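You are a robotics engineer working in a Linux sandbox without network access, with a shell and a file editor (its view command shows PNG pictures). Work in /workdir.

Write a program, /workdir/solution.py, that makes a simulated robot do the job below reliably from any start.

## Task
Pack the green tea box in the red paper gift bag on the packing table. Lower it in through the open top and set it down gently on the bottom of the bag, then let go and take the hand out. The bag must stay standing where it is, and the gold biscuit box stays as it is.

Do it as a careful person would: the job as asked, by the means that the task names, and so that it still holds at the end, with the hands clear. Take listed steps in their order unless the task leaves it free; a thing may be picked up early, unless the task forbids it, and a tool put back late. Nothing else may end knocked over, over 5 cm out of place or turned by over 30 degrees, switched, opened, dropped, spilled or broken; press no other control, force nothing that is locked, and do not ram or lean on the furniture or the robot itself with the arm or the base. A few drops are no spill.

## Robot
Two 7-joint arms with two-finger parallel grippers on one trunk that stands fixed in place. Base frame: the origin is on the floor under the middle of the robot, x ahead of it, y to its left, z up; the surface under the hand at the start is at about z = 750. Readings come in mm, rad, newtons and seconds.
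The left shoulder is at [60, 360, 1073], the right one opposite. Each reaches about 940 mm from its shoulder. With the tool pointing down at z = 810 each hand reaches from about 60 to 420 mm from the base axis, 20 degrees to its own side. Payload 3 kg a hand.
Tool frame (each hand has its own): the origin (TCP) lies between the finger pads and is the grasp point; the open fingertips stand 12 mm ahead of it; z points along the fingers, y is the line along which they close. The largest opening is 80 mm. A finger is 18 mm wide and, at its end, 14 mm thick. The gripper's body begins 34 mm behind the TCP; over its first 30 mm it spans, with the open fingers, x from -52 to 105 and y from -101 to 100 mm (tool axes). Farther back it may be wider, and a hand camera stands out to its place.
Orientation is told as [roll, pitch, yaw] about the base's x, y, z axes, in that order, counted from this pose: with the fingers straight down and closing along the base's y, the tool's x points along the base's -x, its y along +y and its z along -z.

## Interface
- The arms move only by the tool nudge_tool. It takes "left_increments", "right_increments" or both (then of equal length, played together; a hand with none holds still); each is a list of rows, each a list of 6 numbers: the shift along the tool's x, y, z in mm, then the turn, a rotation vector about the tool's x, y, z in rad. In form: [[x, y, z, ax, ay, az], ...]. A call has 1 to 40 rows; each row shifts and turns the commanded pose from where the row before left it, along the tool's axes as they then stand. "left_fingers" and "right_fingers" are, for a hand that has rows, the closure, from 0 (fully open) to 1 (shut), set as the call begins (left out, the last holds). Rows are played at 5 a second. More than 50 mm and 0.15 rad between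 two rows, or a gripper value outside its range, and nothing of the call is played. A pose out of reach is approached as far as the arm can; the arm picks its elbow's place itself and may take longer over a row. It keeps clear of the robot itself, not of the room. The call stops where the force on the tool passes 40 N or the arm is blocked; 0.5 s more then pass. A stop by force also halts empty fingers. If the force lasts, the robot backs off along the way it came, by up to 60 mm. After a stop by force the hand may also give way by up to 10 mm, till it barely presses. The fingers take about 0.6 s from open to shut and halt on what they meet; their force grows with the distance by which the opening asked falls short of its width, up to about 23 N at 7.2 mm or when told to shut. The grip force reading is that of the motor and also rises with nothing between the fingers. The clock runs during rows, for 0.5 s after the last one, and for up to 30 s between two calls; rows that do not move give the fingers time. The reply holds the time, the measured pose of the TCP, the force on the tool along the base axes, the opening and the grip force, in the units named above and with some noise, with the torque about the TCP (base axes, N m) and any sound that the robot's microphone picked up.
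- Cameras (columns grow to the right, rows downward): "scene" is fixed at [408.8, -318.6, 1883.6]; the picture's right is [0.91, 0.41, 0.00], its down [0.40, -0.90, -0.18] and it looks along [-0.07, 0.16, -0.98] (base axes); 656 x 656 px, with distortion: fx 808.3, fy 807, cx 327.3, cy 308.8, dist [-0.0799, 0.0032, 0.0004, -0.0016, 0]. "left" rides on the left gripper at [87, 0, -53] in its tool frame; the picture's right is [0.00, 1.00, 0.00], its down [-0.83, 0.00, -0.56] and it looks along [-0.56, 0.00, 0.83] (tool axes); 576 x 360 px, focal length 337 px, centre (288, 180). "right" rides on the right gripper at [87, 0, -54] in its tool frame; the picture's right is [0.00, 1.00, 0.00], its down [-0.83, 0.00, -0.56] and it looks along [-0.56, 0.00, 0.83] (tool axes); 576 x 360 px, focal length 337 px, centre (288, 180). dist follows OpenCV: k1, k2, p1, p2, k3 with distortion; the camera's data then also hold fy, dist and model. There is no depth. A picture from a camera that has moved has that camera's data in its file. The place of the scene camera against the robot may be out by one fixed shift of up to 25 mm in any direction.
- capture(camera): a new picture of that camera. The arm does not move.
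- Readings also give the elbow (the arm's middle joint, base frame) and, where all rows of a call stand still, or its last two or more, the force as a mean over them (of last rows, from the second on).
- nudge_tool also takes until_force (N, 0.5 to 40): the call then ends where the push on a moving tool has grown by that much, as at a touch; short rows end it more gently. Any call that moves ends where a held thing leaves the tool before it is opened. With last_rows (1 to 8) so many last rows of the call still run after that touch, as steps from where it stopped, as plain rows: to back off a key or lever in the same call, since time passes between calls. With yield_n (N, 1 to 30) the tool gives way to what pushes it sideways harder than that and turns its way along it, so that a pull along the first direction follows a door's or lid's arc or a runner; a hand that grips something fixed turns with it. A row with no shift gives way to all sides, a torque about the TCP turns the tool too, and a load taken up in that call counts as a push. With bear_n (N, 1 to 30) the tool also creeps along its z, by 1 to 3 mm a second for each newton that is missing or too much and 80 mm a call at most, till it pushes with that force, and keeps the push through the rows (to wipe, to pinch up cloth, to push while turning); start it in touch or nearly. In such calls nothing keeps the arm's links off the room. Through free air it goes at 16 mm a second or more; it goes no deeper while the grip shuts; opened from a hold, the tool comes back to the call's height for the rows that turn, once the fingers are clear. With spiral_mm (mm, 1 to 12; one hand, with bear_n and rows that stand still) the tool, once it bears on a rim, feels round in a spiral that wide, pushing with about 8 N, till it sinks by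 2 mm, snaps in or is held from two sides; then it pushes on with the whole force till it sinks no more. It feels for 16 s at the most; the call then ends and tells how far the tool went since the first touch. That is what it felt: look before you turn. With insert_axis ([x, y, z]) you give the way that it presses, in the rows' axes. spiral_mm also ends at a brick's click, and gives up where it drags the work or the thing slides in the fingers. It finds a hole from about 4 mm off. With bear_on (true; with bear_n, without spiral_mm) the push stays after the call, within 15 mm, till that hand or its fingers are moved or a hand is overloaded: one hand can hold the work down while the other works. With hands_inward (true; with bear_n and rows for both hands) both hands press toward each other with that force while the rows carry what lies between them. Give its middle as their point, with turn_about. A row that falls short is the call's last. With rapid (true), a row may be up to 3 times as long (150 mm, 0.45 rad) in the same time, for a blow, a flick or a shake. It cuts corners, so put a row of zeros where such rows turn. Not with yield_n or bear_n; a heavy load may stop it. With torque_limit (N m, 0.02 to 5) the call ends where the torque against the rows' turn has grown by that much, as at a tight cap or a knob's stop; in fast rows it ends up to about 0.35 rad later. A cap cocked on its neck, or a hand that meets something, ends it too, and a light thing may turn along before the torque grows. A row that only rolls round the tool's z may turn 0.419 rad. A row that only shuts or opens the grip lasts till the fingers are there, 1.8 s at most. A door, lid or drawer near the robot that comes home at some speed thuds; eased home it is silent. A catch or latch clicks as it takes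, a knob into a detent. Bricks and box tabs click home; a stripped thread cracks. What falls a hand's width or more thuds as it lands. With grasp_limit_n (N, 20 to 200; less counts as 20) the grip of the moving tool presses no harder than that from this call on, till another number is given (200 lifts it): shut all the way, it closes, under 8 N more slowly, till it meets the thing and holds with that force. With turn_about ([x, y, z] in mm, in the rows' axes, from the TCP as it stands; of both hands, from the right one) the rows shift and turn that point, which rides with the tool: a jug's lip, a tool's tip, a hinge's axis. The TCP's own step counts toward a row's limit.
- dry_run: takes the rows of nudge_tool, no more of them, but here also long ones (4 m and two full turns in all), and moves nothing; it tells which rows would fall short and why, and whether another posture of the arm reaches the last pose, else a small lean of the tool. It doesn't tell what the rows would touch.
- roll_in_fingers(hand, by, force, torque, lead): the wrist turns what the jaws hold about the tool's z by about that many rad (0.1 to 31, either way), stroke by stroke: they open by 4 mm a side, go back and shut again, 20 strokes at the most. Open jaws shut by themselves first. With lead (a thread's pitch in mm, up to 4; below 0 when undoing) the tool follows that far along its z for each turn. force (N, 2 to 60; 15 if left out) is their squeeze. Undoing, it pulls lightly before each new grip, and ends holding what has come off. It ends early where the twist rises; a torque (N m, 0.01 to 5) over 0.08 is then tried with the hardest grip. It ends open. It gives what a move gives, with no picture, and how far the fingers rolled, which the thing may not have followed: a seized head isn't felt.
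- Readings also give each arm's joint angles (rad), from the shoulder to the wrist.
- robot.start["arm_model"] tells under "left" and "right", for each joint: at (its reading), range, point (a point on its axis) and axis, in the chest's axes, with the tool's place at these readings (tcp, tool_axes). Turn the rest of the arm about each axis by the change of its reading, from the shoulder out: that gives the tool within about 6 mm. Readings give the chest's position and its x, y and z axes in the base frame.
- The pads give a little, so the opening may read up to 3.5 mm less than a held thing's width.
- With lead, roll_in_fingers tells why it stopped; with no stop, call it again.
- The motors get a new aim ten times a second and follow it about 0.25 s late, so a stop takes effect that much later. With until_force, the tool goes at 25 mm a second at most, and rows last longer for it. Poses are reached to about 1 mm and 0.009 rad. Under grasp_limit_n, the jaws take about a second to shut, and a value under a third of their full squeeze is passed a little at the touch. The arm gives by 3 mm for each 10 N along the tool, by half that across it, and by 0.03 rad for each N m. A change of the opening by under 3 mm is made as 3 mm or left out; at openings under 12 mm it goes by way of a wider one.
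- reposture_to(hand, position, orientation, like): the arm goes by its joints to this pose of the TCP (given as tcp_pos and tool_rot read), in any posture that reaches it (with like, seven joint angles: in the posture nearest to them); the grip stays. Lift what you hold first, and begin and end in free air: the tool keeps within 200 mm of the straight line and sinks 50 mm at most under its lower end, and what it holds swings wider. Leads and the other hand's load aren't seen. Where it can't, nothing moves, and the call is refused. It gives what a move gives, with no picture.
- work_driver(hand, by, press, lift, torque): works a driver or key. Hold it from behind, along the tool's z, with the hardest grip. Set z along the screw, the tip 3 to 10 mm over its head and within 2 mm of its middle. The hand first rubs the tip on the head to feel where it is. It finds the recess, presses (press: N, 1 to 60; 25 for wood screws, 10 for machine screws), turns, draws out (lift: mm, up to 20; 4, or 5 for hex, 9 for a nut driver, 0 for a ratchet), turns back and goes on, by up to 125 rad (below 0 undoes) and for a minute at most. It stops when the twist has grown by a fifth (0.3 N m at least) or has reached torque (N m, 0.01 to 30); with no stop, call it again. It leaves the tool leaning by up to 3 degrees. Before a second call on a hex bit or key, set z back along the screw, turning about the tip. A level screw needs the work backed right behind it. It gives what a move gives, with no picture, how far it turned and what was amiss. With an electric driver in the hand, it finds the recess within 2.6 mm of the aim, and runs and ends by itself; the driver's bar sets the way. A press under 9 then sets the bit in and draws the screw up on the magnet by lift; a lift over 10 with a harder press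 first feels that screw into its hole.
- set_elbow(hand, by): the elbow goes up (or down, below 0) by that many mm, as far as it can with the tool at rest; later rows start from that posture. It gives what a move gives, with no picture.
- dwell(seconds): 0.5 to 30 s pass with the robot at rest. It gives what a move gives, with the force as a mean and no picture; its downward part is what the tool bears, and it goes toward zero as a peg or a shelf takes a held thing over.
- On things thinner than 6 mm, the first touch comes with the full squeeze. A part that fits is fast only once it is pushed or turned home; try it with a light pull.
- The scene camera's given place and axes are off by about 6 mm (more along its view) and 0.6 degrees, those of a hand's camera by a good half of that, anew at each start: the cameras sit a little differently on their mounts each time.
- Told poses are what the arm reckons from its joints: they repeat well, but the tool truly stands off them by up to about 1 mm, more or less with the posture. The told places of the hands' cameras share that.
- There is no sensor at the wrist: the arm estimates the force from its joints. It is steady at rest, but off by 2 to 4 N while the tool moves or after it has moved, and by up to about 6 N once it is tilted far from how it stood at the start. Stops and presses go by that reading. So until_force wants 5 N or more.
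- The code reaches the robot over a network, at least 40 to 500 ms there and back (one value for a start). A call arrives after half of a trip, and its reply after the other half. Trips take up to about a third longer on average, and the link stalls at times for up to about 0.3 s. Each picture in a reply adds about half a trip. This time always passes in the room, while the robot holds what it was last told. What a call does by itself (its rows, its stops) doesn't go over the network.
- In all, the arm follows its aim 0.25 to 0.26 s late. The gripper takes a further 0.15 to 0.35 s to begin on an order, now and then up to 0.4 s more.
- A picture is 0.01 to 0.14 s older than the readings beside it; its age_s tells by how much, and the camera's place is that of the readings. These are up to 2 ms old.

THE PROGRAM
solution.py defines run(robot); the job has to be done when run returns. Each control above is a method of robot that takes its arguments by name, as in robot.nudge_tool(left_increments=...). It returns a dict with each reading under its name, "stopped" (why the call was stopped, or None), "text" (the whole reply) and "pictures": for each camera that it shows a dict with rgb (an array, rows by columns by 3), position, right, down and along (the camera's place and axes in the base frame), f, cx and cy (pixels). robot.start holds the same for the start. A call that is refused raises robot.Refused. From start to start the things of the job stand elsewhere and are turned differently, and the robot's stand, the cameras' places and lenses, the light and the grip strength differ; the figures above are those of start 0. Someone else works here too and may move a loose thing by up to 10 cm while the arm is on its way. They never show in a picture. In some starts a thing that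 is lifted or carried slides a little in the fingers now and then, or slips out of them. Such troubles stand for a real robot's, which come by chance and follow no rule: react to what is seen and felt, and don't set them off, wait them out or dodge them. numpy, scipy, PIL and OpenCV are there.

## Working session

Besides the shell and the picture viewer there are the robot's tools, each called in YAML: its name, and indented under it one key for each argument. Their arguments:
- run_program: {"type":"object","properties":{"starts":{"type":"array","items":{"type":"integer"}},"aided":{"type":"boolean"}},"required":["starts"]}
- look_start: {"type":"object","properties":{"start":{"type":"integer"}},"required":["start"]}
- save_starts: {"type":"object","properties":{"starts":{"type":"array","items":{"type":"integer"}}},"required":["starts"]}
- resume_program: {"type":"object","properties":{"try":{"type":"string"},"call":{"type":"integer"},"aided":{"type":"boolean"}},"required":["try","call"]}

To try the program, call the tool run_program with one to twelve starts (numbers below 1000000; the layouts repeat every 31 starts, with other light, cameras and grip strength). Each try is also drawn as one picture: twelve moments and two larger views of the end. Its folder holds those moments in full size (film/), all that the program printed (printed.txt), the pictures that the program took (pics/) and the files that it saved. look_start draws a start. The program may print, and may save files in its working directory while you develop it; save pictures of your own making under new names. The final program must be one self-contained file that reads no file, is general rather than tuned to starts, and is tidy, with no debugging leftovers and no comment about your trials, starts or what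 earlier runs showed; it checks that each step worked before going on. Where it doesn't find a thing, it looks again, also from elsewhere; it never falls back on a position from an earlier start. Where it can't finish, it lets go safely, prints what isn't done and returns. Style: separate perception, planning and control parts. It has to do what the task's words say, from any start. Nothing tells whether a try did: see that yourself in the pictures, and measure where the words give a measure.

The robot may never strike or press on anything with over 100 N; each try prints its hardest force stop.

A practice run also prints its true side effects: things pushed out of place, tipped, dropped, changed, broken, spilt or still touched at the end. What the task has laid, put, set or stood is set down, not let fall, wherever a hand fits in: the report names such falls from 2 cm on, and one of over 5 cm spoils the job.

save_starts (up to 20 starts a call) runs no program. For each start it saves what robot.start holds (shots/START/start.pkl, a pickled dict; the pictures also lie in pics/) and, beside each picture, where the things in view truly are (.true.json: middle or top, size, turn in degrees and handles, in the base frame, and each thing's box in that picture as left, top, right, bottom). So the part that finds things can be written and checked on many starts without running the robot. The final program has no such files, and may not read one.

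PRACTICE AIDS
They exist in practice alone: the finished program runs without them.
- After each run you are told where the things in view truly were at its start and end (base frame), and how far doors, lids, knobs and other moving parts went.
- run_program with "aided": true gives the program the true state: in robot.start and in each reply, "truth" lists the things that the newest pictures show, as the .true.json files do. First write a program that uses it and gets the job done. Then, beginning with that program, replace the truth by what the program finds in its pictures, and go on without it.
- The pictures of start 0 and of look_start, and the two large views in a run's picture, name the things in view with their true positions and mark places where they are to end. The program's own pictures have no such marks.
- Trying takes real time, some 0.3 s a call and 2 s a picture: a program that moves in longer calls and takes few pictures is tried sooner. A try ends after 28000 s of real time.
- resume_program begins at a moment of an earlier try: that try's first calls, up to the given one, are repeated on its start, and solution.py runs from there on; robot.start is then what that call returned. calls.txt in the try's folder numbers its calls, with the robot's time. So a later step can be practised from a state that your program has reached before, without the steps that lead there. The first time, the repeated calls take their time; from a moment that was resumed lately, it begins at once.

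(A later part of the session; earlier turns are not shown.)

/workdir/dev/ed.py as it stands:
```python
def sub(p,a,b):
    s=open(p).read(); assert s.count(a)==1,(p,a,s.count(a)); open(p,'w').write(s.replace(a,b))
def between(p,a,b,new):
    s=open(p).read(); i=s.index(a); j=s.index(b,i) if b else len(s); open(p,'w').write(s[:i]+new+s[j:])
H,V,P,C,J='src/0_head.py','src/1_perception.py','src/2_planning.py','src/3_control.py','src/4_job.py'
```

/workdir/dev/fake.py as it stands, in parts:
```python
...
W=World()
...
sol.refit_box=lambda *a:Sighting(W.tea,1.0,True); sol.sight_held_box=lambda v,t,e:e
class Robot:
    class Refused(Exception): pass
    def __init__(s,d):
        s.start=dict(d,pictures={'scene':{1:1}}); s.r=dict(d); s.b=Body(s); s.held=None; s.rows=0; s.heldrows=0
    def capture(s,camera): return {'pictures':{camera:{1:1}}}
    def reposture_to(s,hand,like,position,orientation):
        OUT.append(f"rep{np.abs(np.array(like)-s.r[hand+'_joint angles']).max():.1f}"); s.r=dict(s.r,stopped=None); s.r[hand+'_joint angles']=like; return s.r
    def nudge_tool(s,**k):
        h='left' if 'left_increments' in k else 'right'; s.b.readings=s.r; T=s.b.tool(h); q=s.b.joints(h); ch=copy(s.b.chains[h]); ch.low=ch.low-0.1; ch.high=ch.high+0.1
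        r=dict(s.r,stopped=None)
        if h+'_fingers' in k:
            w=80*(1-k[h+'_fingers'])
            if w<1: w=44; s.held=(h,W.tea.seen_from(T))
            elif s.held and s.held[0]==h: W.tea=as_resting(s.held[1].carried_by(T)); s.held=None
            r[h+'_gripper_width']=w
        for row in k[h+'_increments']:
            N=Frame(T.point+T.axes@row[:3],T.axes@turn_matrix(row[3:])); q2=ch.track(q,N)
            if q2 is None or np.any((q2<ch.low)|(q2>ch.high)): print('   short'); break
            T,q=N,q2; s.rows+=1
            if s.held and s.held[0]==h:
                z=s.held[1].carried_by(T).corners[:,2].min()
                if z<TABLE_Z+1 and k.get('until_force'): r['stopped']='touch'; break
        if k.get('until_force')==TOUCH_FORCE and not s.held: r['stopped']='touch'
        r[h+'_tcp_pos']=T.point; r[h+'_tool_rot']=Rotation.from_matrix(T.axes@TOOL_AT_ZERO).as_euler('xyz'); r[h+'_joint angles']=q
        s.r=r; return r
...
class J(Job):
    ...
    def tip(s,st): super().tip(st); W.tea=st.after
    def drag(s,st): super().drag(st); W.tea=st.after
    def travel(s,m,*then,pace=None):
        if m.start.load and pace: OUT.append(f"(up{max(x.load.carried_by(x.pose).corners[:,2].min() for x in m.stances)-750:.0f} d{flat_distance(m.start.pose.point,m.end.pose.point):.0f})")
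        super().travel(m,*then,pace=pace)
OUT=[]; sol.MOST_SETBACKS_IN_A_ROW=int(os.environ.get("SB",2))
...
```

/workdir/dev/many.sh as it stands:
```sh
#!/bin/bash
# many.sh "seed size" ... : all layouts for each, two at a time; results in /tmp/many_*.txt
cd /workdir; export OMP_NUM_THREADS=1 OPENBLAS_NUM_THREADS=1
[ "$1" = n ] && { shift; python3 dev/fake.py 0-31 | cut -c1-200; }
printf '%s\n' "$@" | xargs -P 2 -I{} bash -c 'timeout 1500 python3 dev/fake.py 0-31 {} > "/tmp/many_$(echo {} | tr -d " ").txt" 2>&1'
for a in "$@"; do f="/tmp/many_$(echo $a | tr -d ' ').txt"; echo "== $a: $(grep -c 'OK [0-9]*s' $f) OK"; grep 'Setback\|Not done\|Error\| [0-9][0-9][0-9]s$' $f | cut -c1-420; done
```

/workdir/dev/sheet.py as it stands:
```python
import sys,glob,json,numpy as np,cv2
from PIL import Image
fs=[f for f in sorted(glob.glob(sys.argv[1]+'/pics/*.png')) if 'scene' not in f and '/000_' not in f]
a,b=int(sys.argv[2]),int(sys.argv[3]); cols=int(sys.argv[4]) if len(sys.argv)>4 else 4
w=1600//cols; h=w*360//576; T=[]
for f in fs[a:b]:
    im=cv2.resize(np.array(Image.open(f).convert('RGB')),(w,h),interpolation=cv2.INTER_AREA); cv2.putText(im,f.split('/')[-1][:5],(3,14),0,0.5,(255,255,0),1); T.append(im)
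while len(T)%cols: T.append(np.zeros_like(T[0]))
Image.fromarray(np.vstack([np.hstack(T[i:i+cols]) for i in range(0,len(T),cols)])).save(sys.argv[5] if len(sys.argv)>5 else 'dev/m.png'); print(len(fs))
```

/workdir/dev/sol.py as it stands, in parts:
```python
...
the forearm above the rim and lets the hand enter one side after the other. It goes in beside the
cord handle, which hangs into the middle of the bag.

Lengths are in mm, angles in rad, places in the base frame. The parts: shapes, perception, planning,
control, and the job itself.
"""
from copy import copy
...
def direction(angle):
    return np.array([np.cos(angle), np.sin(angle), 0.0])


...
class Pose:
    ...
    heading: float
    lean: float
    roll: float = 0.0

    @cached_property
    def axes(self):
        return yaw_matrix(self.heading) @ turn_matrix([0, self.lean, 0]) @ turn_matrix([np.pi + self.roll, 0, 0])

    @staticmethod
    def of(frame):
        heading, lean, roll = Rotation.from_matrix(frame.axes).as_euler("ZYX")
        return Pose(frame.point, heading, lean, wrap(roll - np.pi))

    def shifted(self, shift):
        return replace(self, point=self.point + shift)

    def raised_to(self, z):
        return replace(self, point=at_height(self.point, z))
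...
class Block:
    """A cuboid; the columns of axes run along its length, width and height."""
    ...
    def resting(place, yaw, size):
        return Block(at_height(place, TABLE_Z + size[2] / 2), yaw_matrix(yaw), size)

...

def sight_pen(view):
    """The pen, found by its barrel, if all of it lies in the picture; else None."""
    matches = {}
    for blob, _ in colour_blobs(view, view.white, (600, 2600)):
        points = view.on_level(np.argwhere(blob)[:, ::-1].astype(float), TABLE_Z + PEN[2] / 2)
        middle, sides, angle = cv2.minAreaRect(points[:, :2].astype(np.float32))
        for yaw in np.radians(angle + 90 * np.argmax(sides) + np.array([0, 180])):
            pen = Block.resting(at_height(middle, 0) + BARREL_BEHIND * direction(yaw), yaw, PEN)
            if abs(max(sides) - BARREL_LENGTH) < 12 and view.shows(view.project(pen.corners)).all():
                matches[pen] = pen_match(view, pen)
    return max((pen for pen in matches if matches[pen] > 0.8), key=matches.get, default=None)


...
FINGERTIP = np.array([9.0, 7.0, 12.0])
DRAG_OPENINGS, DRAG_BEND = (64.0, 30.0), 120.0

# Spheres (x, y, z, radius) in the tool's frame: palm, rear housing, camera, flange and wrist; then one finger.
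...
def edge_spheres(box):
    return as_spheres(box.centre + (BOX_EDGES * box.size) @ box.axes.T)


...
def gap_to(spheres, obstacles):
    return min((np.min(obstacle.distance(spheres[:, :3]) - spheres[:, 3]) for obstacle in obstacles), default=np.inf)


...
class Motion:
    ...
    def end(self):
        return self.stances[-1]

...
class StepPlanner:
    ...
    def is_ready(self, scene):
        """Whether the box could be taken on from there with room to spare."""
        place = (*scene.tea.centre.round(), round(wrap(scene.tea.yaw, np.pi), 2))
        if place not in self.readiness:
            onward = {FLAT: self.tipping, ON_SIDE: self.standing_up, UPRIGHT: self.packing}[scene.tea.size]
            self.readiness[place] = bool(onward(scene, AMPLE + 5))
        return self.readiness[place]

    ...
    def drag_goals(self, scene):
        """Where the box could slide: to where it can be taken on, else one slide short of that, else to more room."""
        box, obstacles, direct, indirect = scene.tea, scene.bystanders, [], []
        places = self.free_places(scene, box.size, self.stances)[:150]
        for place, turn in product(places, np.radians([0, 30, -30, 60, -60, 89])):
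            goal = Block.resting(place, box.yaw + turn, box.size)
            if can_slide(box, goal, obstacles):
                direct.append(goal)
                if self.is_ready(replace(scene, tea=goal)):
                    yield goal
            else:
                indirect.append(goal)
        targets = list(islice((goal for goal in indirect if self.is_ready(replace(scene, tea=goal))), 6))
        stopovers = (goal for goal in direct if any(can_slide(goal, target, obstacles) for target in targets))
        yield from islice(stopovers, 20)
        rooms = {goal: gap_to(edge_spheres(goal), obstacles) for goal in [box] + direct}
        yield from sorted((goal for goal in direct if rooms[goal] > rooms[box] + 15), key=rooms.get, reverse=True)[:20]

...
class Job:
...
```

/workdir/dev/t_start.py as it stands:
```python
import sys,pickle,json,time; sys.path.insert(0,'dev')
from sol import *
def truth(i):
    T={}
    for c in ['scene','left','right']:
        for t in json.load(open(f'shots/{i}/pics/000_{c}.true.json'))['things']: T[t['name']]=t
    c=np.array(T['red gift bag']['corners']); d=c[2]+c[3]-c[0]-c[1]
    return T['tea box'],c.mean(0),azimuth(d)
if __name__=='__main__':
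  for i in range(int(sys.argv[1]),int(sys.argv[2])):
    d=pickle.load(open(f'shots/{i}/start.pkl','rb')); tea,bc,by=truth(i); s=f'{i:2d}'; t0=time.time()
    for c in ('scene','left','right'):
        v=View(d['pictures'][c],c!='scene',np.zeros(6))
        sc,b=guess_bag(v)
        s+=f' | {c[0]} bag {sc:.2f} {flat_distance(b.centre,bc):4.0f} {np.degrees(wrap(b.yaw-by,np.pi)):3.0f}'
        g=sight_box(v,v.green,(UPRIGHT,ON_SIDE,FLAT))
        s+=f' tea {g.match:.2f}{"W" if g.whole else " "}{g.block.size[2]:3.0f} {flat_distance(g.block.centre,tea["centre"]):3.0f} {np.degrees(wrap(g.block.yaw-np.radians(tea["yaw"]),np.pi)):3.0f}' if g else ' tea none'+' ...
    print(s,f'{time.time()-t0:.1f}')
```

```bash
cd /workdir; sed -n 57,140p runs/057_start5/log.txt | cut -c1-190; cat dev/t_why.py | head -40
```

```text
Setback: the load slipped out of the fingers.
  t79 l 4r [ 561.2  351.3 1190.2] hd35 ln22 w56.1 F[-2.3, -1.2, -0.2] q[0.24, 0.03, -0.31, 1.7, 0.21, 1.75, -2.6]  
  t83 l 14r [ 445.7  -49.  1269.1] hd-3 ln-26 w56.1 F[-1.3, 0.0, 0.2] q[0.61, -0.19, 0.27, 1.88, -0.31, 1.15, -2.22]  
  pic8 left
    fit_rim: [ 500.9  -51.  1046. ] y87.1 m0.94 len940 ends235
    sight_box: tea [389.3 437.7 772.5] y-14.1 m0.84 False
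  t88 l 14r [ 505.3  351.8 1192.6] hd-0 ln-26 w56.1 F[-1.3, -1.1, -0.7] q[0.43, -0.65, -0.35, 2.48, -0.33, 0.86, -2.88]  
  pic9 left
    sight_box: tea [433.6 427.6 815. ] y76.6 m0.69 False
  t91 l 8r [ 379.9  439.6 1194.1] hd-13 ln-26 w56.1 F[0.1, -0.4, 0.1] q[0.33, -1.15, -0.48, 2.68, -0.38, 1.12, -3.26]  
  pic10 left
    sight_box: tea [392.  437.8 772.5] y-14.3 m0.96 True
    sight_box: gold [538.8 253.8 815. ] y50.0 m0.36 False
    sight_box: gold [467.1 172.3 815. ] y-22.1 m0.41 False
Drag l gap25 ln-30 [392.  437.8 772.5] y-14.3 to [340.  270.  772.5] y-14.3
  t96 l 4r [ 380.3  439.3 1194. ] hd-13 ln-26 w64.0 F[0.2, 0.0, 0.1] q[0.33, -1.15, -0.48, 2.68, -0.38, 1.12, -3.26]  
  t104 l 31r [431.2 428.1 883.6] hd166 ln-30 w64.0 F[-2.3, 0.5, 3.0] q[-0.56, 0.12, 0.45, 2.44, -0.26, 1.11, -0.17]  
  pic11 left
    refit: [393.2 440.5 772.5] y-14.1 m1.00
  t108 l 13r [401.9 438.7 826. ] hd166 ln-30 w64.0 F[-2.3, 1.0, 2.2] q[-0.64, 0.21, 0.47, 2.54, -0.36, 0.94, -0.11]  
  t112 l 19r [390.6 442.1 810. ] hd166 ln-30 w64.0 F[-0.3, 1.1, 3.0] q[-0.64, 0.24, 0.45, 2.57, -0.4, 0.89, -0.08] stopped in row 17 (left hand): the force on the tool changed by as much as 
  t121 l 40r [363.8 352.3 809.3] hd166 ln-30 w63.7 F[1.1, 7.9, 15.6] q[-0.53, 0.19, 0.56, 2.66, -0.26, 0.85, 0.03]  
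  t128 l 33r [340.9 276.1 809.4] hd166 ln-30 w63.7 F[0.1, 2.9, 14.8] q[-0.42, 0.18, 0.66, 2.69, -0.14, 0.83, 0.14]  
  t130 l 4r [339.1 275.4 889.8] hd166 ln-30 w64.0 F[-1.4, -0.6, -0.4] q[-0.4, -0.15, 0.7, 2.7, 0.13, 1.08, -0.07]  
  t132 l 6r [ 340.3  274.5 1103.5] hd166 ln-30 w64.0 F[-2.3, 0.0, -2.1] q[-0.34, -0.55, 0.54, 2.41, 0.18, 1.74, -0.21]  
  t138 l 26r [ 446.9  -48.2 1267.5] hd-3 ln-25 w64.0 F[-1.5, 0.9, -1.9] q[0.27, -0.21, 0.57, 1.87, -0.22, 1.14, -2.29]  
  pic12 left
    fit_rim: [ 500.9  -51.3 1046. ] y87.1 m0.95 len905 ends240
    sight_box: tea [314.9 278.8 772.5] y-11.2 m0.72 False
  t143 l 14r [ 327.9  218.7 1132.8] hd76 ln-25 w64.0 F[-0.9, -2.9, 1.7] q[0.06, -0.85, 0.54, 2.58, -0.04, 1.41, -1.39]  
  pic13 left
    sight_box: tea [344.7 276.6 772.5] y-14.5 m0.96 True
    sight_box: gold [559.7 230.  815. ] y-89.6 m0.96 True
    sight_box: gold [560.  230.3 815. ] y-89.7 m0.98 True
Drag l gap13 ln30 [344.7 276.6 772.5] y-14.5 to [370.  510.  772.5] y15.5
  t150 l 19r [384.4 288.3 883.2] hd15 ln30 w64.0 F[-2.2, 0.2, 2.2] q[0.37, -0.01, -0.24, 2.6, 0.22, 1.05, -2.9]  
  pic14 left
    refit: [340.7 277.7 772.5] y-12.7 m0.85
  t155 l 14r [349.2 280.  827.4] hd18 ln30 w64.0 F[-1.0, 0.2, 1.2] q[0.39, 0.08, -0.21, 2.71, 0.33, 0.85, -2.94]  
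  t159 l 19r [339.1 276.7 810.2] hd17 ln30 w64.0 F[-0.9, 2.6, 4.0] q[0.39, 0.12, -0.19, 2.74, 0.38, 0.79, -2.98] stopped in row 16 (left hand): the force on the tool changed by as much as wa
  t167 l 40r [345.2 370.9 809.1] hd29 ln30 w63.7 F[-3.5, -8.9, 19.1] q[0.23, 0.12, -0.33, 2.74, 0.33, 0.8, -3.03]  
  t176 l 40r [352.5 470.1 809.3] hd42 ln30 w63.4 F[0.4, -5.4, 17.6] q[0.06, 0.19, -0.45, 2.64, 0.33, 0.86, -3.1]  
  t180 l 16r [355.7 507.9 809.1] hd47 ln30 w63.4 F[-2.9, -8.4, 19.1] q[-0.01, 0.24, -0.49, 2.58, 0.35, 0.9, -3.12]  
  t182 l 4r [352.9 509.5 888.7] hd47 ln30 w64.0 F[-0.2, 0.2, -1.6] q[-0.01, -0.03, -0.53, 2.6, 0.15, 1.07, -2.96]  
  t184 l 6r [ 353.4  510.6 1103.6] hd47 ln30 w64.0 F[-3.2, 1.0, -1.6] q[-0.04, -0.42, -0.46, 2.34, 0.02, 1.66, -2.74]  
  t189 l 20r [ 446.9  -48.7 1271.1] hd-3 ln-25 w64.0 F[-1.0, -1.2, -0.3] q[0.4, -0.2, 0.46, 1.87, -0.25, 1.15, -2.26]  
  pic15 left
    fit_rim: [ 500.9  -51.8 1046. ] y87.0 m0.95 len950 ends240
    sight_box: tea [354.6 427.2 795. ] y10.0 m0.49 False
  t199 l 40r [ 352.3  519.  1141.7] hd-95 ln-26 w64.0 F[-2.6, 1.2, 1.0] q[-0.76, -0.52, 0.05, 2.38, 0.33, 1.61, 0.72]  
  t201 l 4r [ 344.5  563.4 1131.5] hd-75 ln-26 w64.0 F[-1.8, 0.3, 1.0] q[-0.85, -0.52, 0.02, 2.42, 0.38, 1.5, 0.92]  
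  pic16 left
    sight_box: tea [359.7 510.  772.5] y15.9 m0.95 True
    sight_box: None
    sight_box: gold [298.9 627.4 815. ] y50.0 m0.18 False
Drag l gap17 ln30 [359.7 510.  772.5] y15.9 to [340.  270.  772.5] y15.9
  t214 l 40r [388.7 538.6 993.2] hd46 ln30 w64.0 F[-3.0, 2.0, 1.0] q[0.18, -0.14, -0.73, 2.37, 0.05, 1.39, -2.88]  
  t216 l 3r [388.4 539.  883.2] hd46 ln30 w64.0 F[-3.0, 1.0, -0.2] q[0.18, 0.14, -0.72, 2.44, 0.24, 1.12, -3.07]  
  pic17 left
    refit: [358.8 509.  772.5] y17.3 m0.99
  t220 l 14r [364.7 515.3 827. ] hd47 ln30 w64.0 F[-0.6, 0.5, -1.0] q[0.16, 0.23, -0.66, 2.55, 0.35, 0.96, -3.13]  
  t224 l 19r [358.2 508.  810.1] hd47 ln30 w64.0 F[-2.9, 0.5, 1.7] q[0.15, 0.26, -0.64, 2.57, 0.4, 0.91, -3.16] stopped in row 15 (left hand): the force on the tool changed by as much as was
  t233 l 40r [352.4 412.9 809.4] hd48 ln30 w63.7 F[-2.5, 6.5, 8.5] q[0.26, 0.15, -0.52, 2.72, 0.48, 0.81, -3.0]  
  t242 l 40r [346.5 317.4 809.5] hd48 ln30 w64.0 F[-0.8, 8.1, 7.6] q[0.38, 0.09, -0.35, 2.79, 0.64, 0.74, -2.88]  
  t247 l 24r [342.8 260.4 808.8] hd48 ln30 w64.4 F[-1.2, 4.1, 8.6] q[0.45, 0.1, -0.25, 2.79, 0.75, 0.71, -2.8]  
  t249 l 4r [342.  260.7 892.4] hd48 ln30 w64.0 F[-1.3, 0.0, -3.4] q[0.4, -0.23, -0.26, 2.84, 0.48, 0.89, -2.54]  
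  t251 l 6r [ 342.1  261.1 1102.4] hd48 ln30 w64.0 F[-1.1, 1.2, -0.7] q[0.33, -0.64, -0.22, 2.58, 0.3, 1.49, -2.21]  
  t255 l 14r [ 446.4  -49.1 1269.5] hd-3 ln-26 w64.0 F[-1.7, 2.1, -0.7] q[0.58, -0.19, 0.3, 1.87, -0.3, 1.15, -2.23]  
  pic18 left
    fit_rim: [ 500.6  -52.  1046. ] y87.1 m0.94 len900 ends225
    sight_box: tea [350.5 259.6 795. ] y16.0 m0.87 False
  t265 l 40r [ 337.5  289.9 1143.2] hd-94 ln-26 w64.0 F[-0.5, -0.8, -0.7] q[-0.24, -0.9, 0.14, 2.66, 0.55, 1.51, 1.26]  
  t266 l 4r [ 328.6  316.  1134.5] hd-74 ln-26 w64.0 F[-1.6, -1.2, -0.2] q[-0.36, -1.06, 0.15, 2.77, 0.59, 1.44, 1.49]  
  pic19 left
    sight_box: tea [346.4 283.5 772.5] y16.0 m0.94 True
    sight_box: gold [556.3 229.2 815. ] y-89.3 m0.99 False
    sight_box: gold [556.4 229.3 815. ] y-89.4 m1.00 False
  t271 l 14r [ 559.9  284.7 1191.8] hd-90 ln-25 w64.0 F[-2.2, 1.2, -0.1] q[-0.31, -0.2, 0.27, 2.01, 0.51, 1.37, 1.42]  
  pic20 left
    sight_box: gold [557.3 231.3 815. ] y89.9 m0.80 True
    sight_box: gold [557.4 231.2 815. ] y89.8 m0.88 True
Drag l gap20 ln30 [346.4 283.5 772.5] y16.0 to [370.  510.  772.5] y16.0
  t283 l 40r [384.9 294.  994.4] hd16 ln30 w64.0 F[-2.2, 0.0, -0.1] q[0.48, -0.26, -0.37, 2.52, 0.12, 1.36, -2.78]  
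  t284 l 3r [384.2 294.  884.8] hd16 ln30 w64.0 F[-3.1, 0.1, 0.7] q[0.49, -0.01, -0.38, 2.6, 0.22, 1.06, -2.91]  
import sys; sys.path.insert(0,'dev')
import fake
from fake import *
class J2(J):
    def choose_step(s):
        try: return super().choose_step()
        except Setback: pass
        sc=s.scene; P=StepPlanner(s.stances(),s.packers); box=sc.tea; print(show(box),s.packers,'gold',show(sc.gold),'bag',sc.bag.centre)
        G=list(P.drag_goals(sc)); print(' places',len(P.free_places(sc,box.size,P.stances)),'goals',len(G),[show(g) for g in G[:6]])
        R=[Block.resting(p,y,box.size) for p in P.free_places(sc,box.size,P.stances) for y in np.radians([0,30,60,90,120,150])]
        R=[r for r in R if P.is_ready(replace(sc,tea=r))]; print(' ready',len(R),[show(r) for r in R[:8]])
        raise KeyError
fake.J=J2
for a in sys.argv[1:]:
    i,seed,k=a.split(',')
    try: run_case(int(i),int(seed),{'u':UPRIGHT,'s':ON_SIDE,'f':FLAT}[k])
    except KeyError: print(a,OUT)
```

```bash
cd /workdir; for d in runs/04[2-9]_* runs/05[0-3]_*; do n=$(grep -c "slipped" $d/printed.txt); o=$(grep "Setback\|Not done" $d/printed.txt | grep -v slipped | sort | uniq -c | cut -c1-90 | tr '\n' ';'); [ "$n" != 0 -o -n "$o" ] && echo "$d slips $n $o"; done; ls -d runs/04[2-9]_* runs/05[0-3]_* | wc -l
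```

```text
runs/042_start105 slips 1 
runs/042_start110 slips 3 
runs/042_start115 slips 1       1 Setback: the tea box has moved.;
runs/042_start123 slips 1 
runs/043_start126 slips 3 
runs/043_start128 slips 0       1 Setback: the bag is not where it was measured.;
runs/043_start131 slips 8       1 Not done: the tea box is not packed in the bag.;
runs/043_start135 slips 1 
runs/044_start136 slips 1 
runs/044_start141 slips 1 
runs/045_start148 slips 2 
runs/045_start151 slips 1 
runs/045_start152 slips 3 
runs/045_start153 slips 7 
runs/045_start154 slips 1 
runs/047_start158 slips 1 
runs/047_start162 slips 1 
runs/047_start167 slips 10 
runs/047_start169 slips 1       2 Setback: the tea box is not between the fingers.;
runs/049_start148 slips 1 
runs/049_start152 slips 6 
runs/049_start167 slips 1 
runs/049_start169 slips 3 
runs/050_start131 slips 8       4 Setback: no arm finds a way to take the box into the bag.;
runs/050_start148 slips 1       1 Setback: the box did not come to stand (stopped in row 3 (left hand): the force on;
runs/050_start152 slips 1 
runs/050_start153 slips 1 
runs/050_start167 slips 2 
runs/051_start170 slips 4 
runs/051_start174 slips 11 
runs/051_start177 slips 1 
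runs/051_start178 slips 4 
runs/051_start180 slips 4       1 Setback: a move of the left hand ended early (stopped in row 19 (left hand): the f;      1 Setback: the box has shifted in the fingers.;
runs/053_start182 slips 2       1 Not done: the tea box is not packed in the bag.;      6 Setback: the tea box has moved.;
runs/053_start184 slips 2 
runs/053_start185 slips 1 
runs/053_start186 slips 1 
runs/053_start187 slips 1       1 Setback: the bag's rim could not be made out.;
runs/053_start188 slips 6 
97
```

View /workdir/runs/057_start5/film.png

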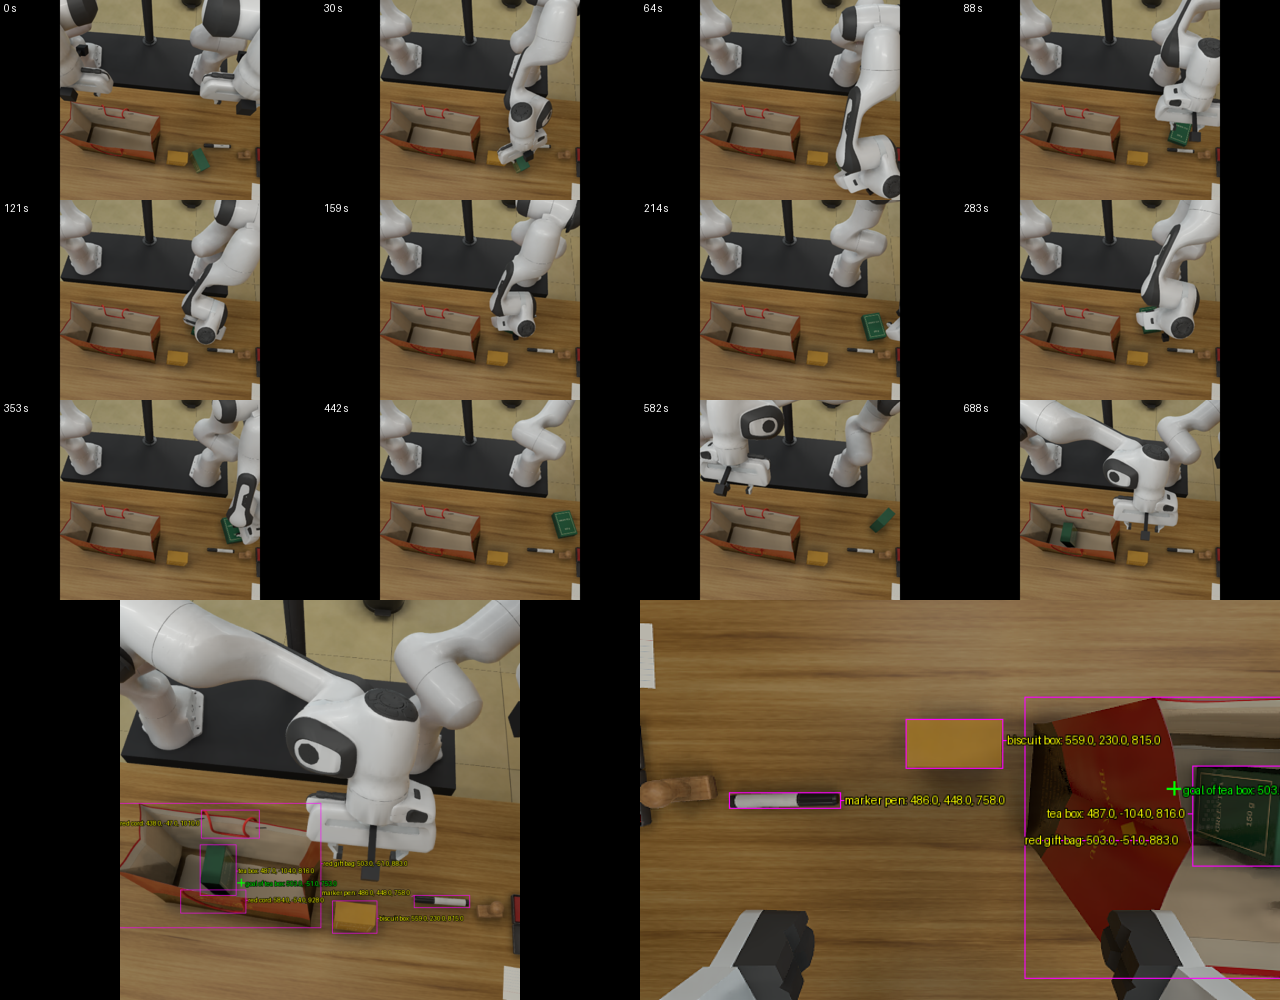

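```bash
cd /workdir; cat runs/053_start182/printed.txt; cat runs/053_start182/calls.txt | head -70 | cut -c1-150; python3 dev/sheet.py runs/053_start182 0 24 4
```

```text
Setback: the box slipped out of the fingers.
Setback: the box slipped out of the fingers.
Setback: the tea box has moved.
Setback: the tea box has moved.
Setback: the tea box has moved.
Setback: the tea box has moved.
Setback: the tea box has moved.
Setback: the tea box has moved.
Not done: the tea box is not packed in the bag.
1 4.8 s nudge_tool
2 4.9 s capture
3 7.8 s nudge_tool
4 11.3 s nudge_tool
5 11.3 s capture
6 14.0 s nudge_tool
7 14.1 s capture
8 16.6 s nudge_tool
9 19.0 s nudge_tool
10 21.3 s reposture_to
11 29.9 s nudge_tool
12 31.9 s nudge_tool
13 32.0 s capture
14 36.5 s nudge_tool
15 36.6 s capture
16 38.9 s nudge_tool
17 40.7 s nudge_tool
18 42.1 s nudge_tool
19 44.1 s nudge_tool
20 45.4 s nudge_tool
21 54.0 s nudge_tool
22 55.4 s nudge_tool
23 55.5 s capture
24 59.5 s nudge_tool
25 59.6 s capture
26 62.0 s nudge_tool
27 62.1 s capture
28 64.7 s nudge_tool
29 64.8 s capture
30 67.1 s nudge_tool
31 70.7 s nudge_tool
32 73.0 s reposture_to
33 77.5 s nudge_tool
34 77.6 s capture
35 81.0 s nudge_tool
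36 85.4 s nudge_tool
37 92.4 s nudge_tool
38 93.8 s nudge_tool
39 95.6 s nudge_tool
40 97.8 s nudge_tool
41 97.9 s capture
42 102.2 s nudge_tool
43 105.6 s nudge_tool
44 105.7 s capture
45 108.2 s nudge_tool
46 108.3 s capture
47 110.5 s nudge_tool
48 114.1 s nudge_tool
49 115.5 s reposture_to
50 119.9 s nudge_tool
51 120.0 s capture
52 124.1 s nudge_tool
53 132.7 s nudge_tool
54 136.1 s nudge_tool
55 137.9 s nudge_tool
56 140.2 s nudge_tool
57 140.3 s capture
58 144.5 s nudge_tool
59 148.1 s nudge_tool
60 148.1 s capture
61 150.7 s nudge_tool
62 150.8 s capture
63 153.8 s nudge_tool
64 161.6 s nudge_tool
65 161.7 s capture
66 166.0 s nudge_tool
67 166.1 s capture
68 168.2 s nudge_tool
69 173.0 s nudge_tool
70 173.1 s capture
75
```

View /workdir/dev/m.png

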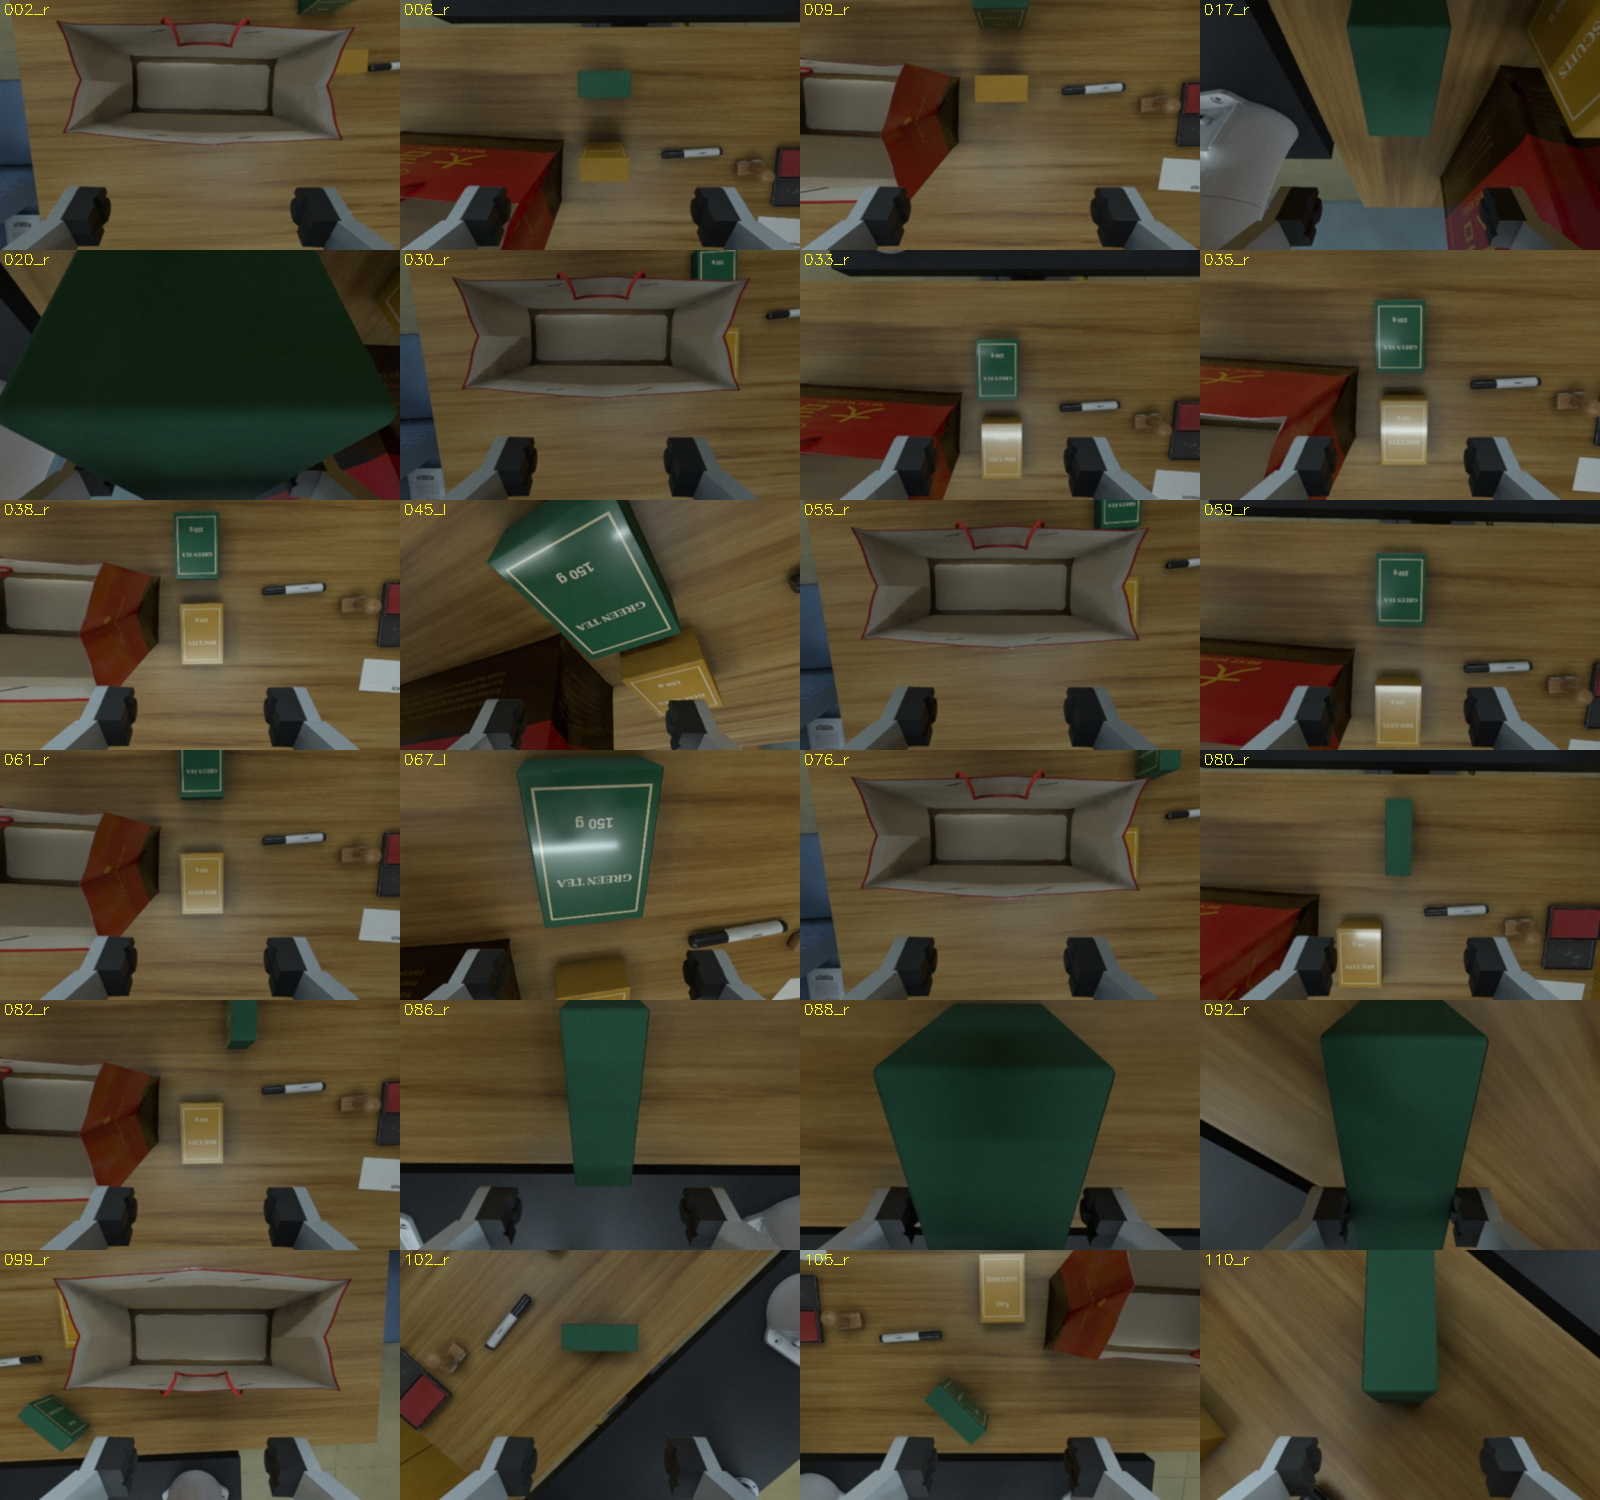

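```bash
cd /workdir; python3 dev/sheet.py runs/053_start182 28 52 4; sed -n 70,150p runs/053_start182/calls.txt | tr '\n' ';'
```

```text
75
70 173.1 s capture;71 174.4 s nudge_tool;72 176.3 s nudge_tool;73 177.7 s nudge_tool;74 179.3 s nudge_tool;75 182.8 s nudge_tool;76 182.9 s capture;77 187.2 s nudge_tool;78 190.7 s nudge_tool;79 190.8 s capture;80 194.6 s nudge_tool;81 194.7 s capture;82 217.7 s nudge_tool;83 220.1 s nudge_tool;84 226.9 s nudge_tool;85 227.0 s capture;86 231.1 s nudge_tool;87 231.2 s capture;88 233.3 s nudge_tool;89 241.9 s nudge_tool;90 243.5 s nudge_tool;91 243.6 s capture;92 247.5 s nudge_tool;93 249.3 s nudge_tool;94 250.7 s nudge_tool;95 252.6 s nudge_tool;96 256.0 s nudge_tool;97 256.1 s capture;98 259.2 s nudge_tool;99 263.8 s nudge_tool;100 263.9 s capture;101 277.8 s nudge_tool;102 281.4 s nudge_tool;103 289.3 s nudge_tool;104 289.4 s capture;105 293.9 s nudge_tool;106 294.0 s capture;107 296.1 s nudge_tool;108 297.9 s nudge_tool;109 300.9 s nudge_tool;110 305.1 s nudge_tool;111 307.1 s nudge_tool;112 310.8 s nudge_tool;113 310.9 s capture;114 314.9 s nudge_tool;115 315.1 s capture;116 317.5 s nudge_tool;117 317.6 s capture;118 321.3 s nudge_tool;119 321.4 s capture;120 323.8 s nudge_tool;121 323.9 s capture;122 326.4 s nudge_tool;123 326.4 s capture;124 328.9 s nudge_tool;125 328.9 s capture;126 331.3 s nudge_tool;127 336.9 s nudge_tool;128 337.0 s capture;129 338.9 s nudge_tool;130 342.4 s nudge_tool;131 342.5 s capture;132 346.6 s nudge_tool;133 346.7 s capture;134 349.1 s nudge_tool;135 349.2 s capture;136 351.7 s nudge_tool;137 351.8 s capture;138 354.1 s nudge_tool;139 354.2 s capture;140 356.7 s nudge_tool;141 356.8 s capture;142 359.3 s nudge_tool;143 359.4 s capture;144 364.6 s nudge_tool;145 364.7 s capture;146 366.7 s nudge_tool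;147 370.3 s nudge_tool;148 370.4 s capture;149 374.6 s nudge_tool;150 374.7 s capture;
```

View /workdir/dev/m.png

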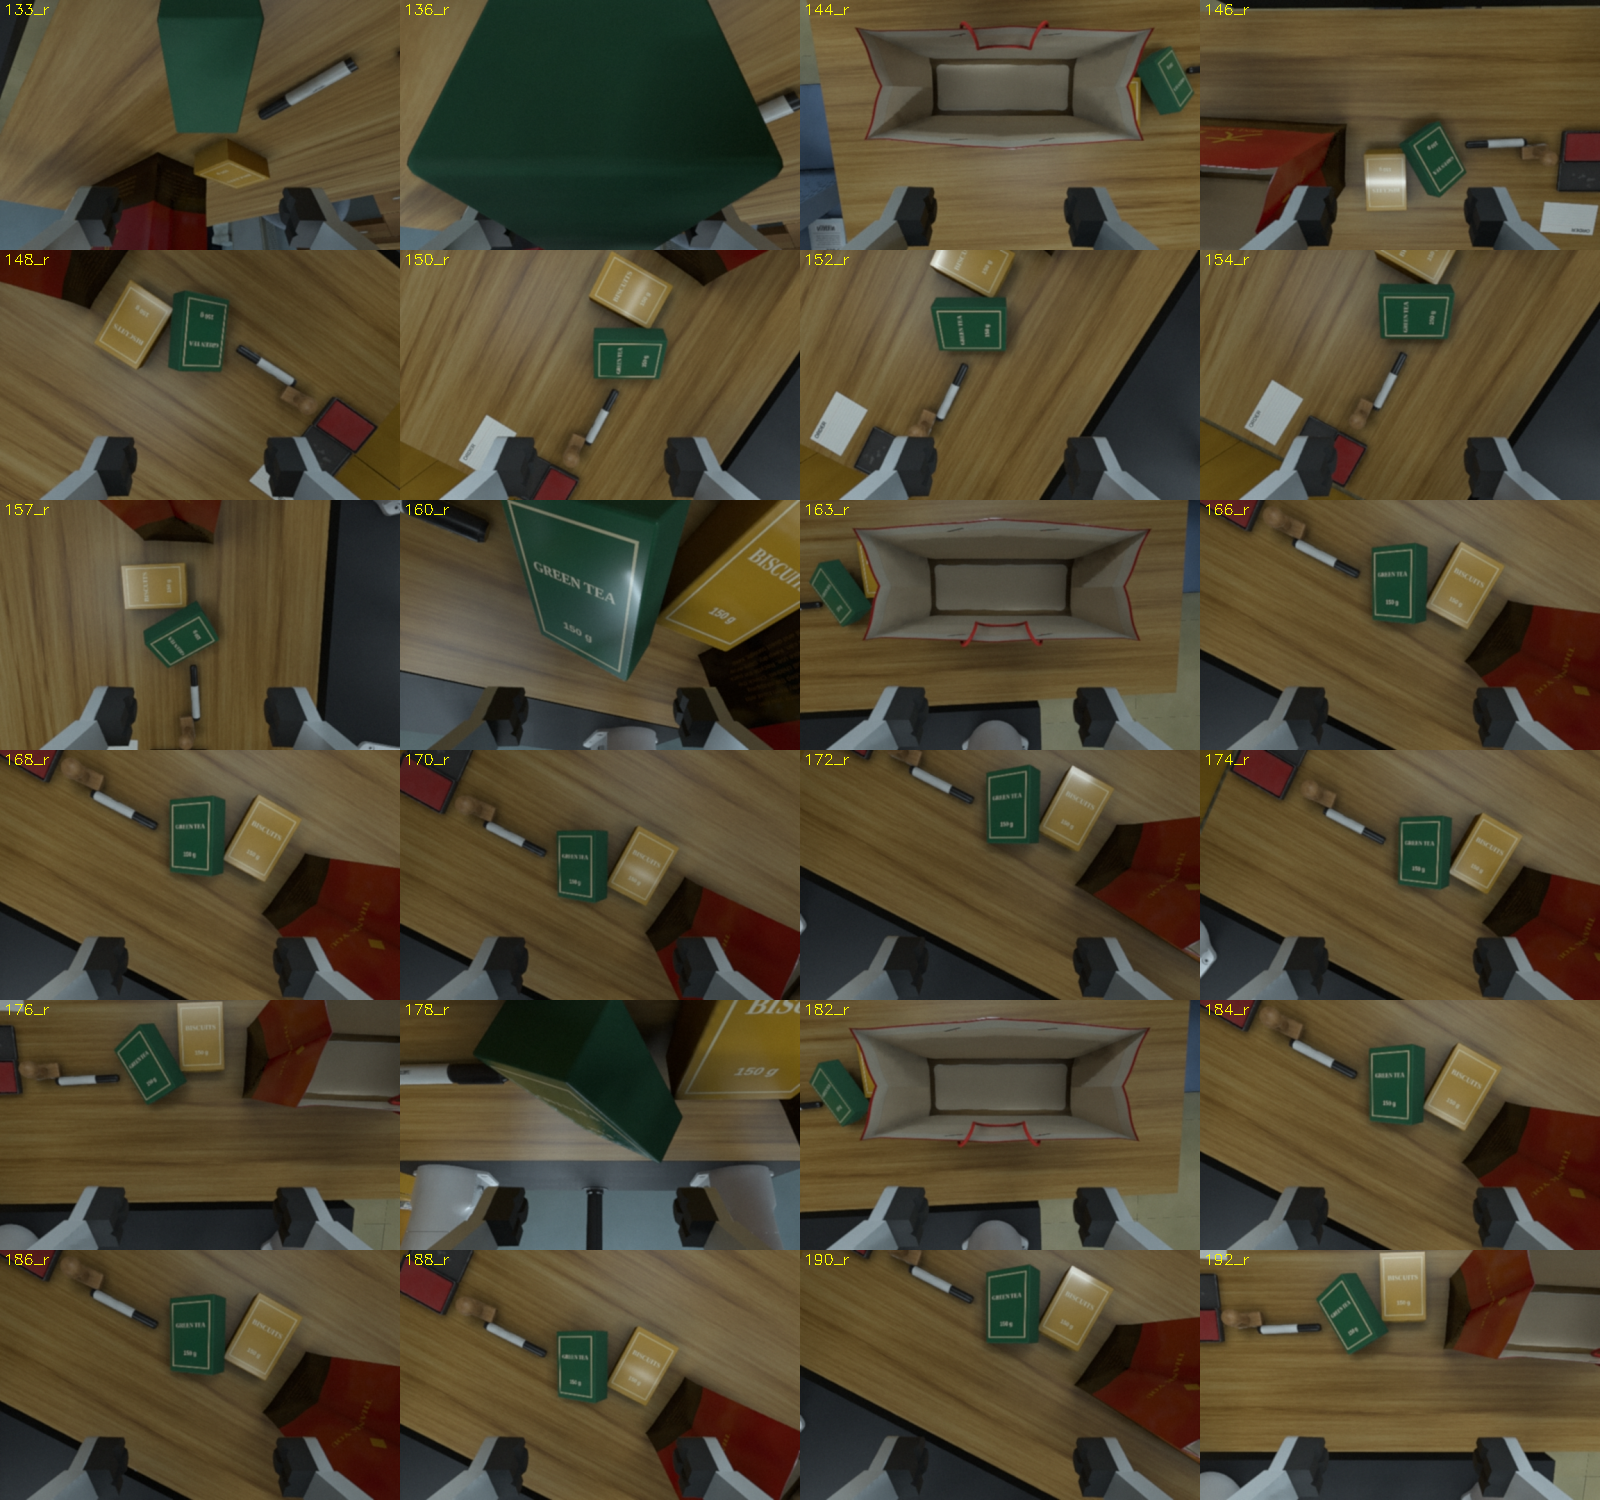

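```bash
cd /workdir; cp -r src dev/src_v14; python3 - <<'E'
import sys; sys.path.insert(0,'dev')
from ed import *
sub(P,'''DRAG_OPENINGS, DRAG_BEND = (64.0, 30.0), 120.0
''','''DRAG_OPENINGS, DRAG_BEND, DRAG_MISS = (64.0, 30.0), 120.0, 15.0
''')
sub(P,'''    @staticmethod
    def free_places(''','''    def is_ready_round(self, goal, scene):
        """Whether the box is ready at that goal, and also where it misses it by a little."""
        misses = [np.zeros(3)] + [DRAG_MISS * direction(k * np.pi / 2) for k in range(4)]
        return all(self.is_ready(replace(scene, tea=replace(goal, centre=goal.centre + miss))) for miss in misses)

    @staticmethod
    def free_places(''')
sub(P,'''                if self.is_ready(replace(scene, tea=goal)):
                    yield goal
            else:
                indirect.append(goal)
''','''                if self.is_ready_round(goal, scene):
                    yield goal
            else:
                indirect.append(goal)
        yield from (goal for goal in direct if self.is_ready(replace(scene, tea=goal)))
''')
sub(H,'''cord handle, which hangs into the middle of the bag.
''','''cord handle, which hangs into the middle of the bag.

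If the box slips out of the fingers, it is found again and stood upright. Should it have pushed the
marker pen away, the pen is laid back at the end.
''')
E
bash dev/b.sh 2>&1; cat dev/b.sh
python3 - <<'E'
import re
s=open('/workdir/dev/fake.py').read()
if 'sight_pen' not in s:
    s=s.replace("class Robot:","sol.Job.find_pen=lambda *a:None\nsol.sight_pen=lambda v:None\nclass Robot:")
    open('/workdir/dev/fake.py','w').write(s)
E
cd /workdir; time timeout 500 python3 dev/fake.py 0-8 1 f | cut -c1-330
```

```text
#!/bin/bash
cd /workdir; cat src/[0-9]_*.py > dev/sol.py
 0 [ 316. -243.] y35 h45: Drag l g14 2s ln-15 [340. -30.] y-25 h45 | Tip l g35 0s | rep0.7 | Move r ln-45 o45 w70 g27 0s | (up20 d33) | Pack r ln22 o28 w70 g73 0s | OK 5s
 1 [959. 332.] y-34 h45: rep0.6 | Setback: no arm finds a way to take the box into the bag. | Setback: no arm finds a way to take the box into the bag. | Not done: the tea box is not packed in the bag. 6s
 2 [571. -68.] y16 h45: Drag l g58 1s ln15 [640.  30.] y-14 h45 | Tip l g44 0s | Move r ln-45 o45 w70 g32 0s | (up20 d143) | Pack r ln22 o28 w70 g71 0s | OK 3s
 3 [644. 388.] y-15 h45: Tip l g43 0s | Move l ln-55 o45 w70 g13 1s | (up20 d65) | Pack l ln22 o28 w70 g110 1s | OK 3s
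 4 [570. -66.] y36 h45: Drag r g16 1s ln15 [610.  90.] y6 h45 | Tip l g31 0s | Move r ln35 o-45 w70 g7 1s | (up20 d90) | Pack r ln22 o28 w70 g78 0s | OK 4s
 5 [645. 310.] y23 h45: Tip l g9 0s | rep0.7 | Move l ln0 o0 w70 g47 1s | (up20 d94) | Move l ln-45 o45 w70 g17 1s | rep2.7 | (up20 d33) | Pack l ln22 o28 w70 g103 1s | OK 4s
 6 [739.   8.] y28 h45: Drag l g13 1s ln-15 [670. 120.] y-2 h45 | Tip l g34 1s | Move r ln35 o-45 w70 g15 2s | (up20 d159) | Pack r ln22 o28 w70 g92 0s | OK 4s
 7 [318. 205.] y-65 h45: Drag r g15 3s ln-15 [310. 120.] y85 h45 | Drag r g14 6s ln-30 [310. -30.] y-35 h45 | Drag l g19 2s ln-15 [ 340. -270.] y25 h45 | Drag r g36 6s ln30 [ 550. -270.] y55 h45 | Tip r g20 0s | Move r ln-35 o45 w70 g10 12s | rep1.6 | (up341 d93) | Pack r ln22 o28 w70 g15 1s | OK 31s
real	1m2.578s
user	0m56.117s
sys	0m1.680s
```

```bash
cd /workdir; python3 - <<'E'
s=open('/workdir/dev/fake.py').read()
s=s.replace("def drag(s,st): super().drag(st); W.tea=st.after","""def drag(s,st):
        super().drag(st); rng=np.random.default_rng(len(OUT)); W.tea=Block.resting(st.after.centre+rng.normal(0,6,3),st.after.yaw+rng.normal(0,0.02),st.after.size)
        if gap_to(edge_spheres(W.tea),[W.bag.block,W.gold,*W.others])<0: W.tea=st.after""")
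open('/workdir/dev/fake.py','w').write(s)
E
time bash dev/many.sh "1 f" "2 f" | cut -c1-260; for f in 1f 2f; do cp /tmp/many_$f.txt /tmp/new_$f.txt; grep -o Drag /tmp/many_$f.txt | wc -l; done
```

```text
== 1 f: 29 OK
 1 [959. 332.] y-34 h45: rep0.6 | Setback: no arm finds a way to take the box into the bag. | Setback: no arm finds a way to take the box into the bag. | Not done: the tea box is not packed in the bag. 6s
25 [330. 182.] y72 h45: Drag r g15 2s ln15 [310. 270.] y-78 h45 | Setback: no arm finds a way to take the box into the bag. | Setback: no arm finds a way to take the box into the bag. | Not done: the tea box is not packed in the bag. 21s
== 2 f: 30 OK
10 [654. 255.] y37 h45: Drag l g3 18s ln-30 [730. 210.] y7 h45 | Setback: no arm finds a way to take the box into the bag. | Setback: no arm finds a way to take the box into the bag. | Not done: the tea box is not packed in the bag. 30s
27
31
real	3m53.775s
user	6m31.103s
sys	0m12.207s
```

```bash
cd /workdir; cat dev/src_v14/[0-9]_*.py > dev/sol.py; time bash dev/many.sh "1 f" "2 f" | cut -c1-260; for f in 1f 2f; do cp /tmp/many_$f.txt /tmp/old_$f.txt; grep -o Drag /tmp/many_$f.txt | wc -l; done; bash dev/b.sh
```

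```text
== 1 f: 29 OK
 1 [959. 332.] y-34 h45: rep0.6 | Setback: no arm finds a way to take the box into the bag. | Setback: no arm finds a way to take the box into the bag. | Not done: the tea box is not packed in the bag. 6s
25 [330. 182.] y72 h45: Drag r g15 2s ln15 [310. 270.] y-78 h45 | Setback: no arm finds a way to take the box into the bag. | Setback: no arm finds a way to take the box into the bag. | Not done: the tea box is not packed in the bag. 18s
== 2 f: 30 OK
10 [654. 255.] y37 h45: Drag l g3 19s ln-30 [730. 210.] y7 h45 | Setback: no arm finds a way to take the box into the bag. | Setback: no arm finds a way to take the box into the bag. | Not done: the tea box is not packed in the bag. 32s
30
34
real	3m41.297s
user	6m16.532s
sys	0m13.003s
```

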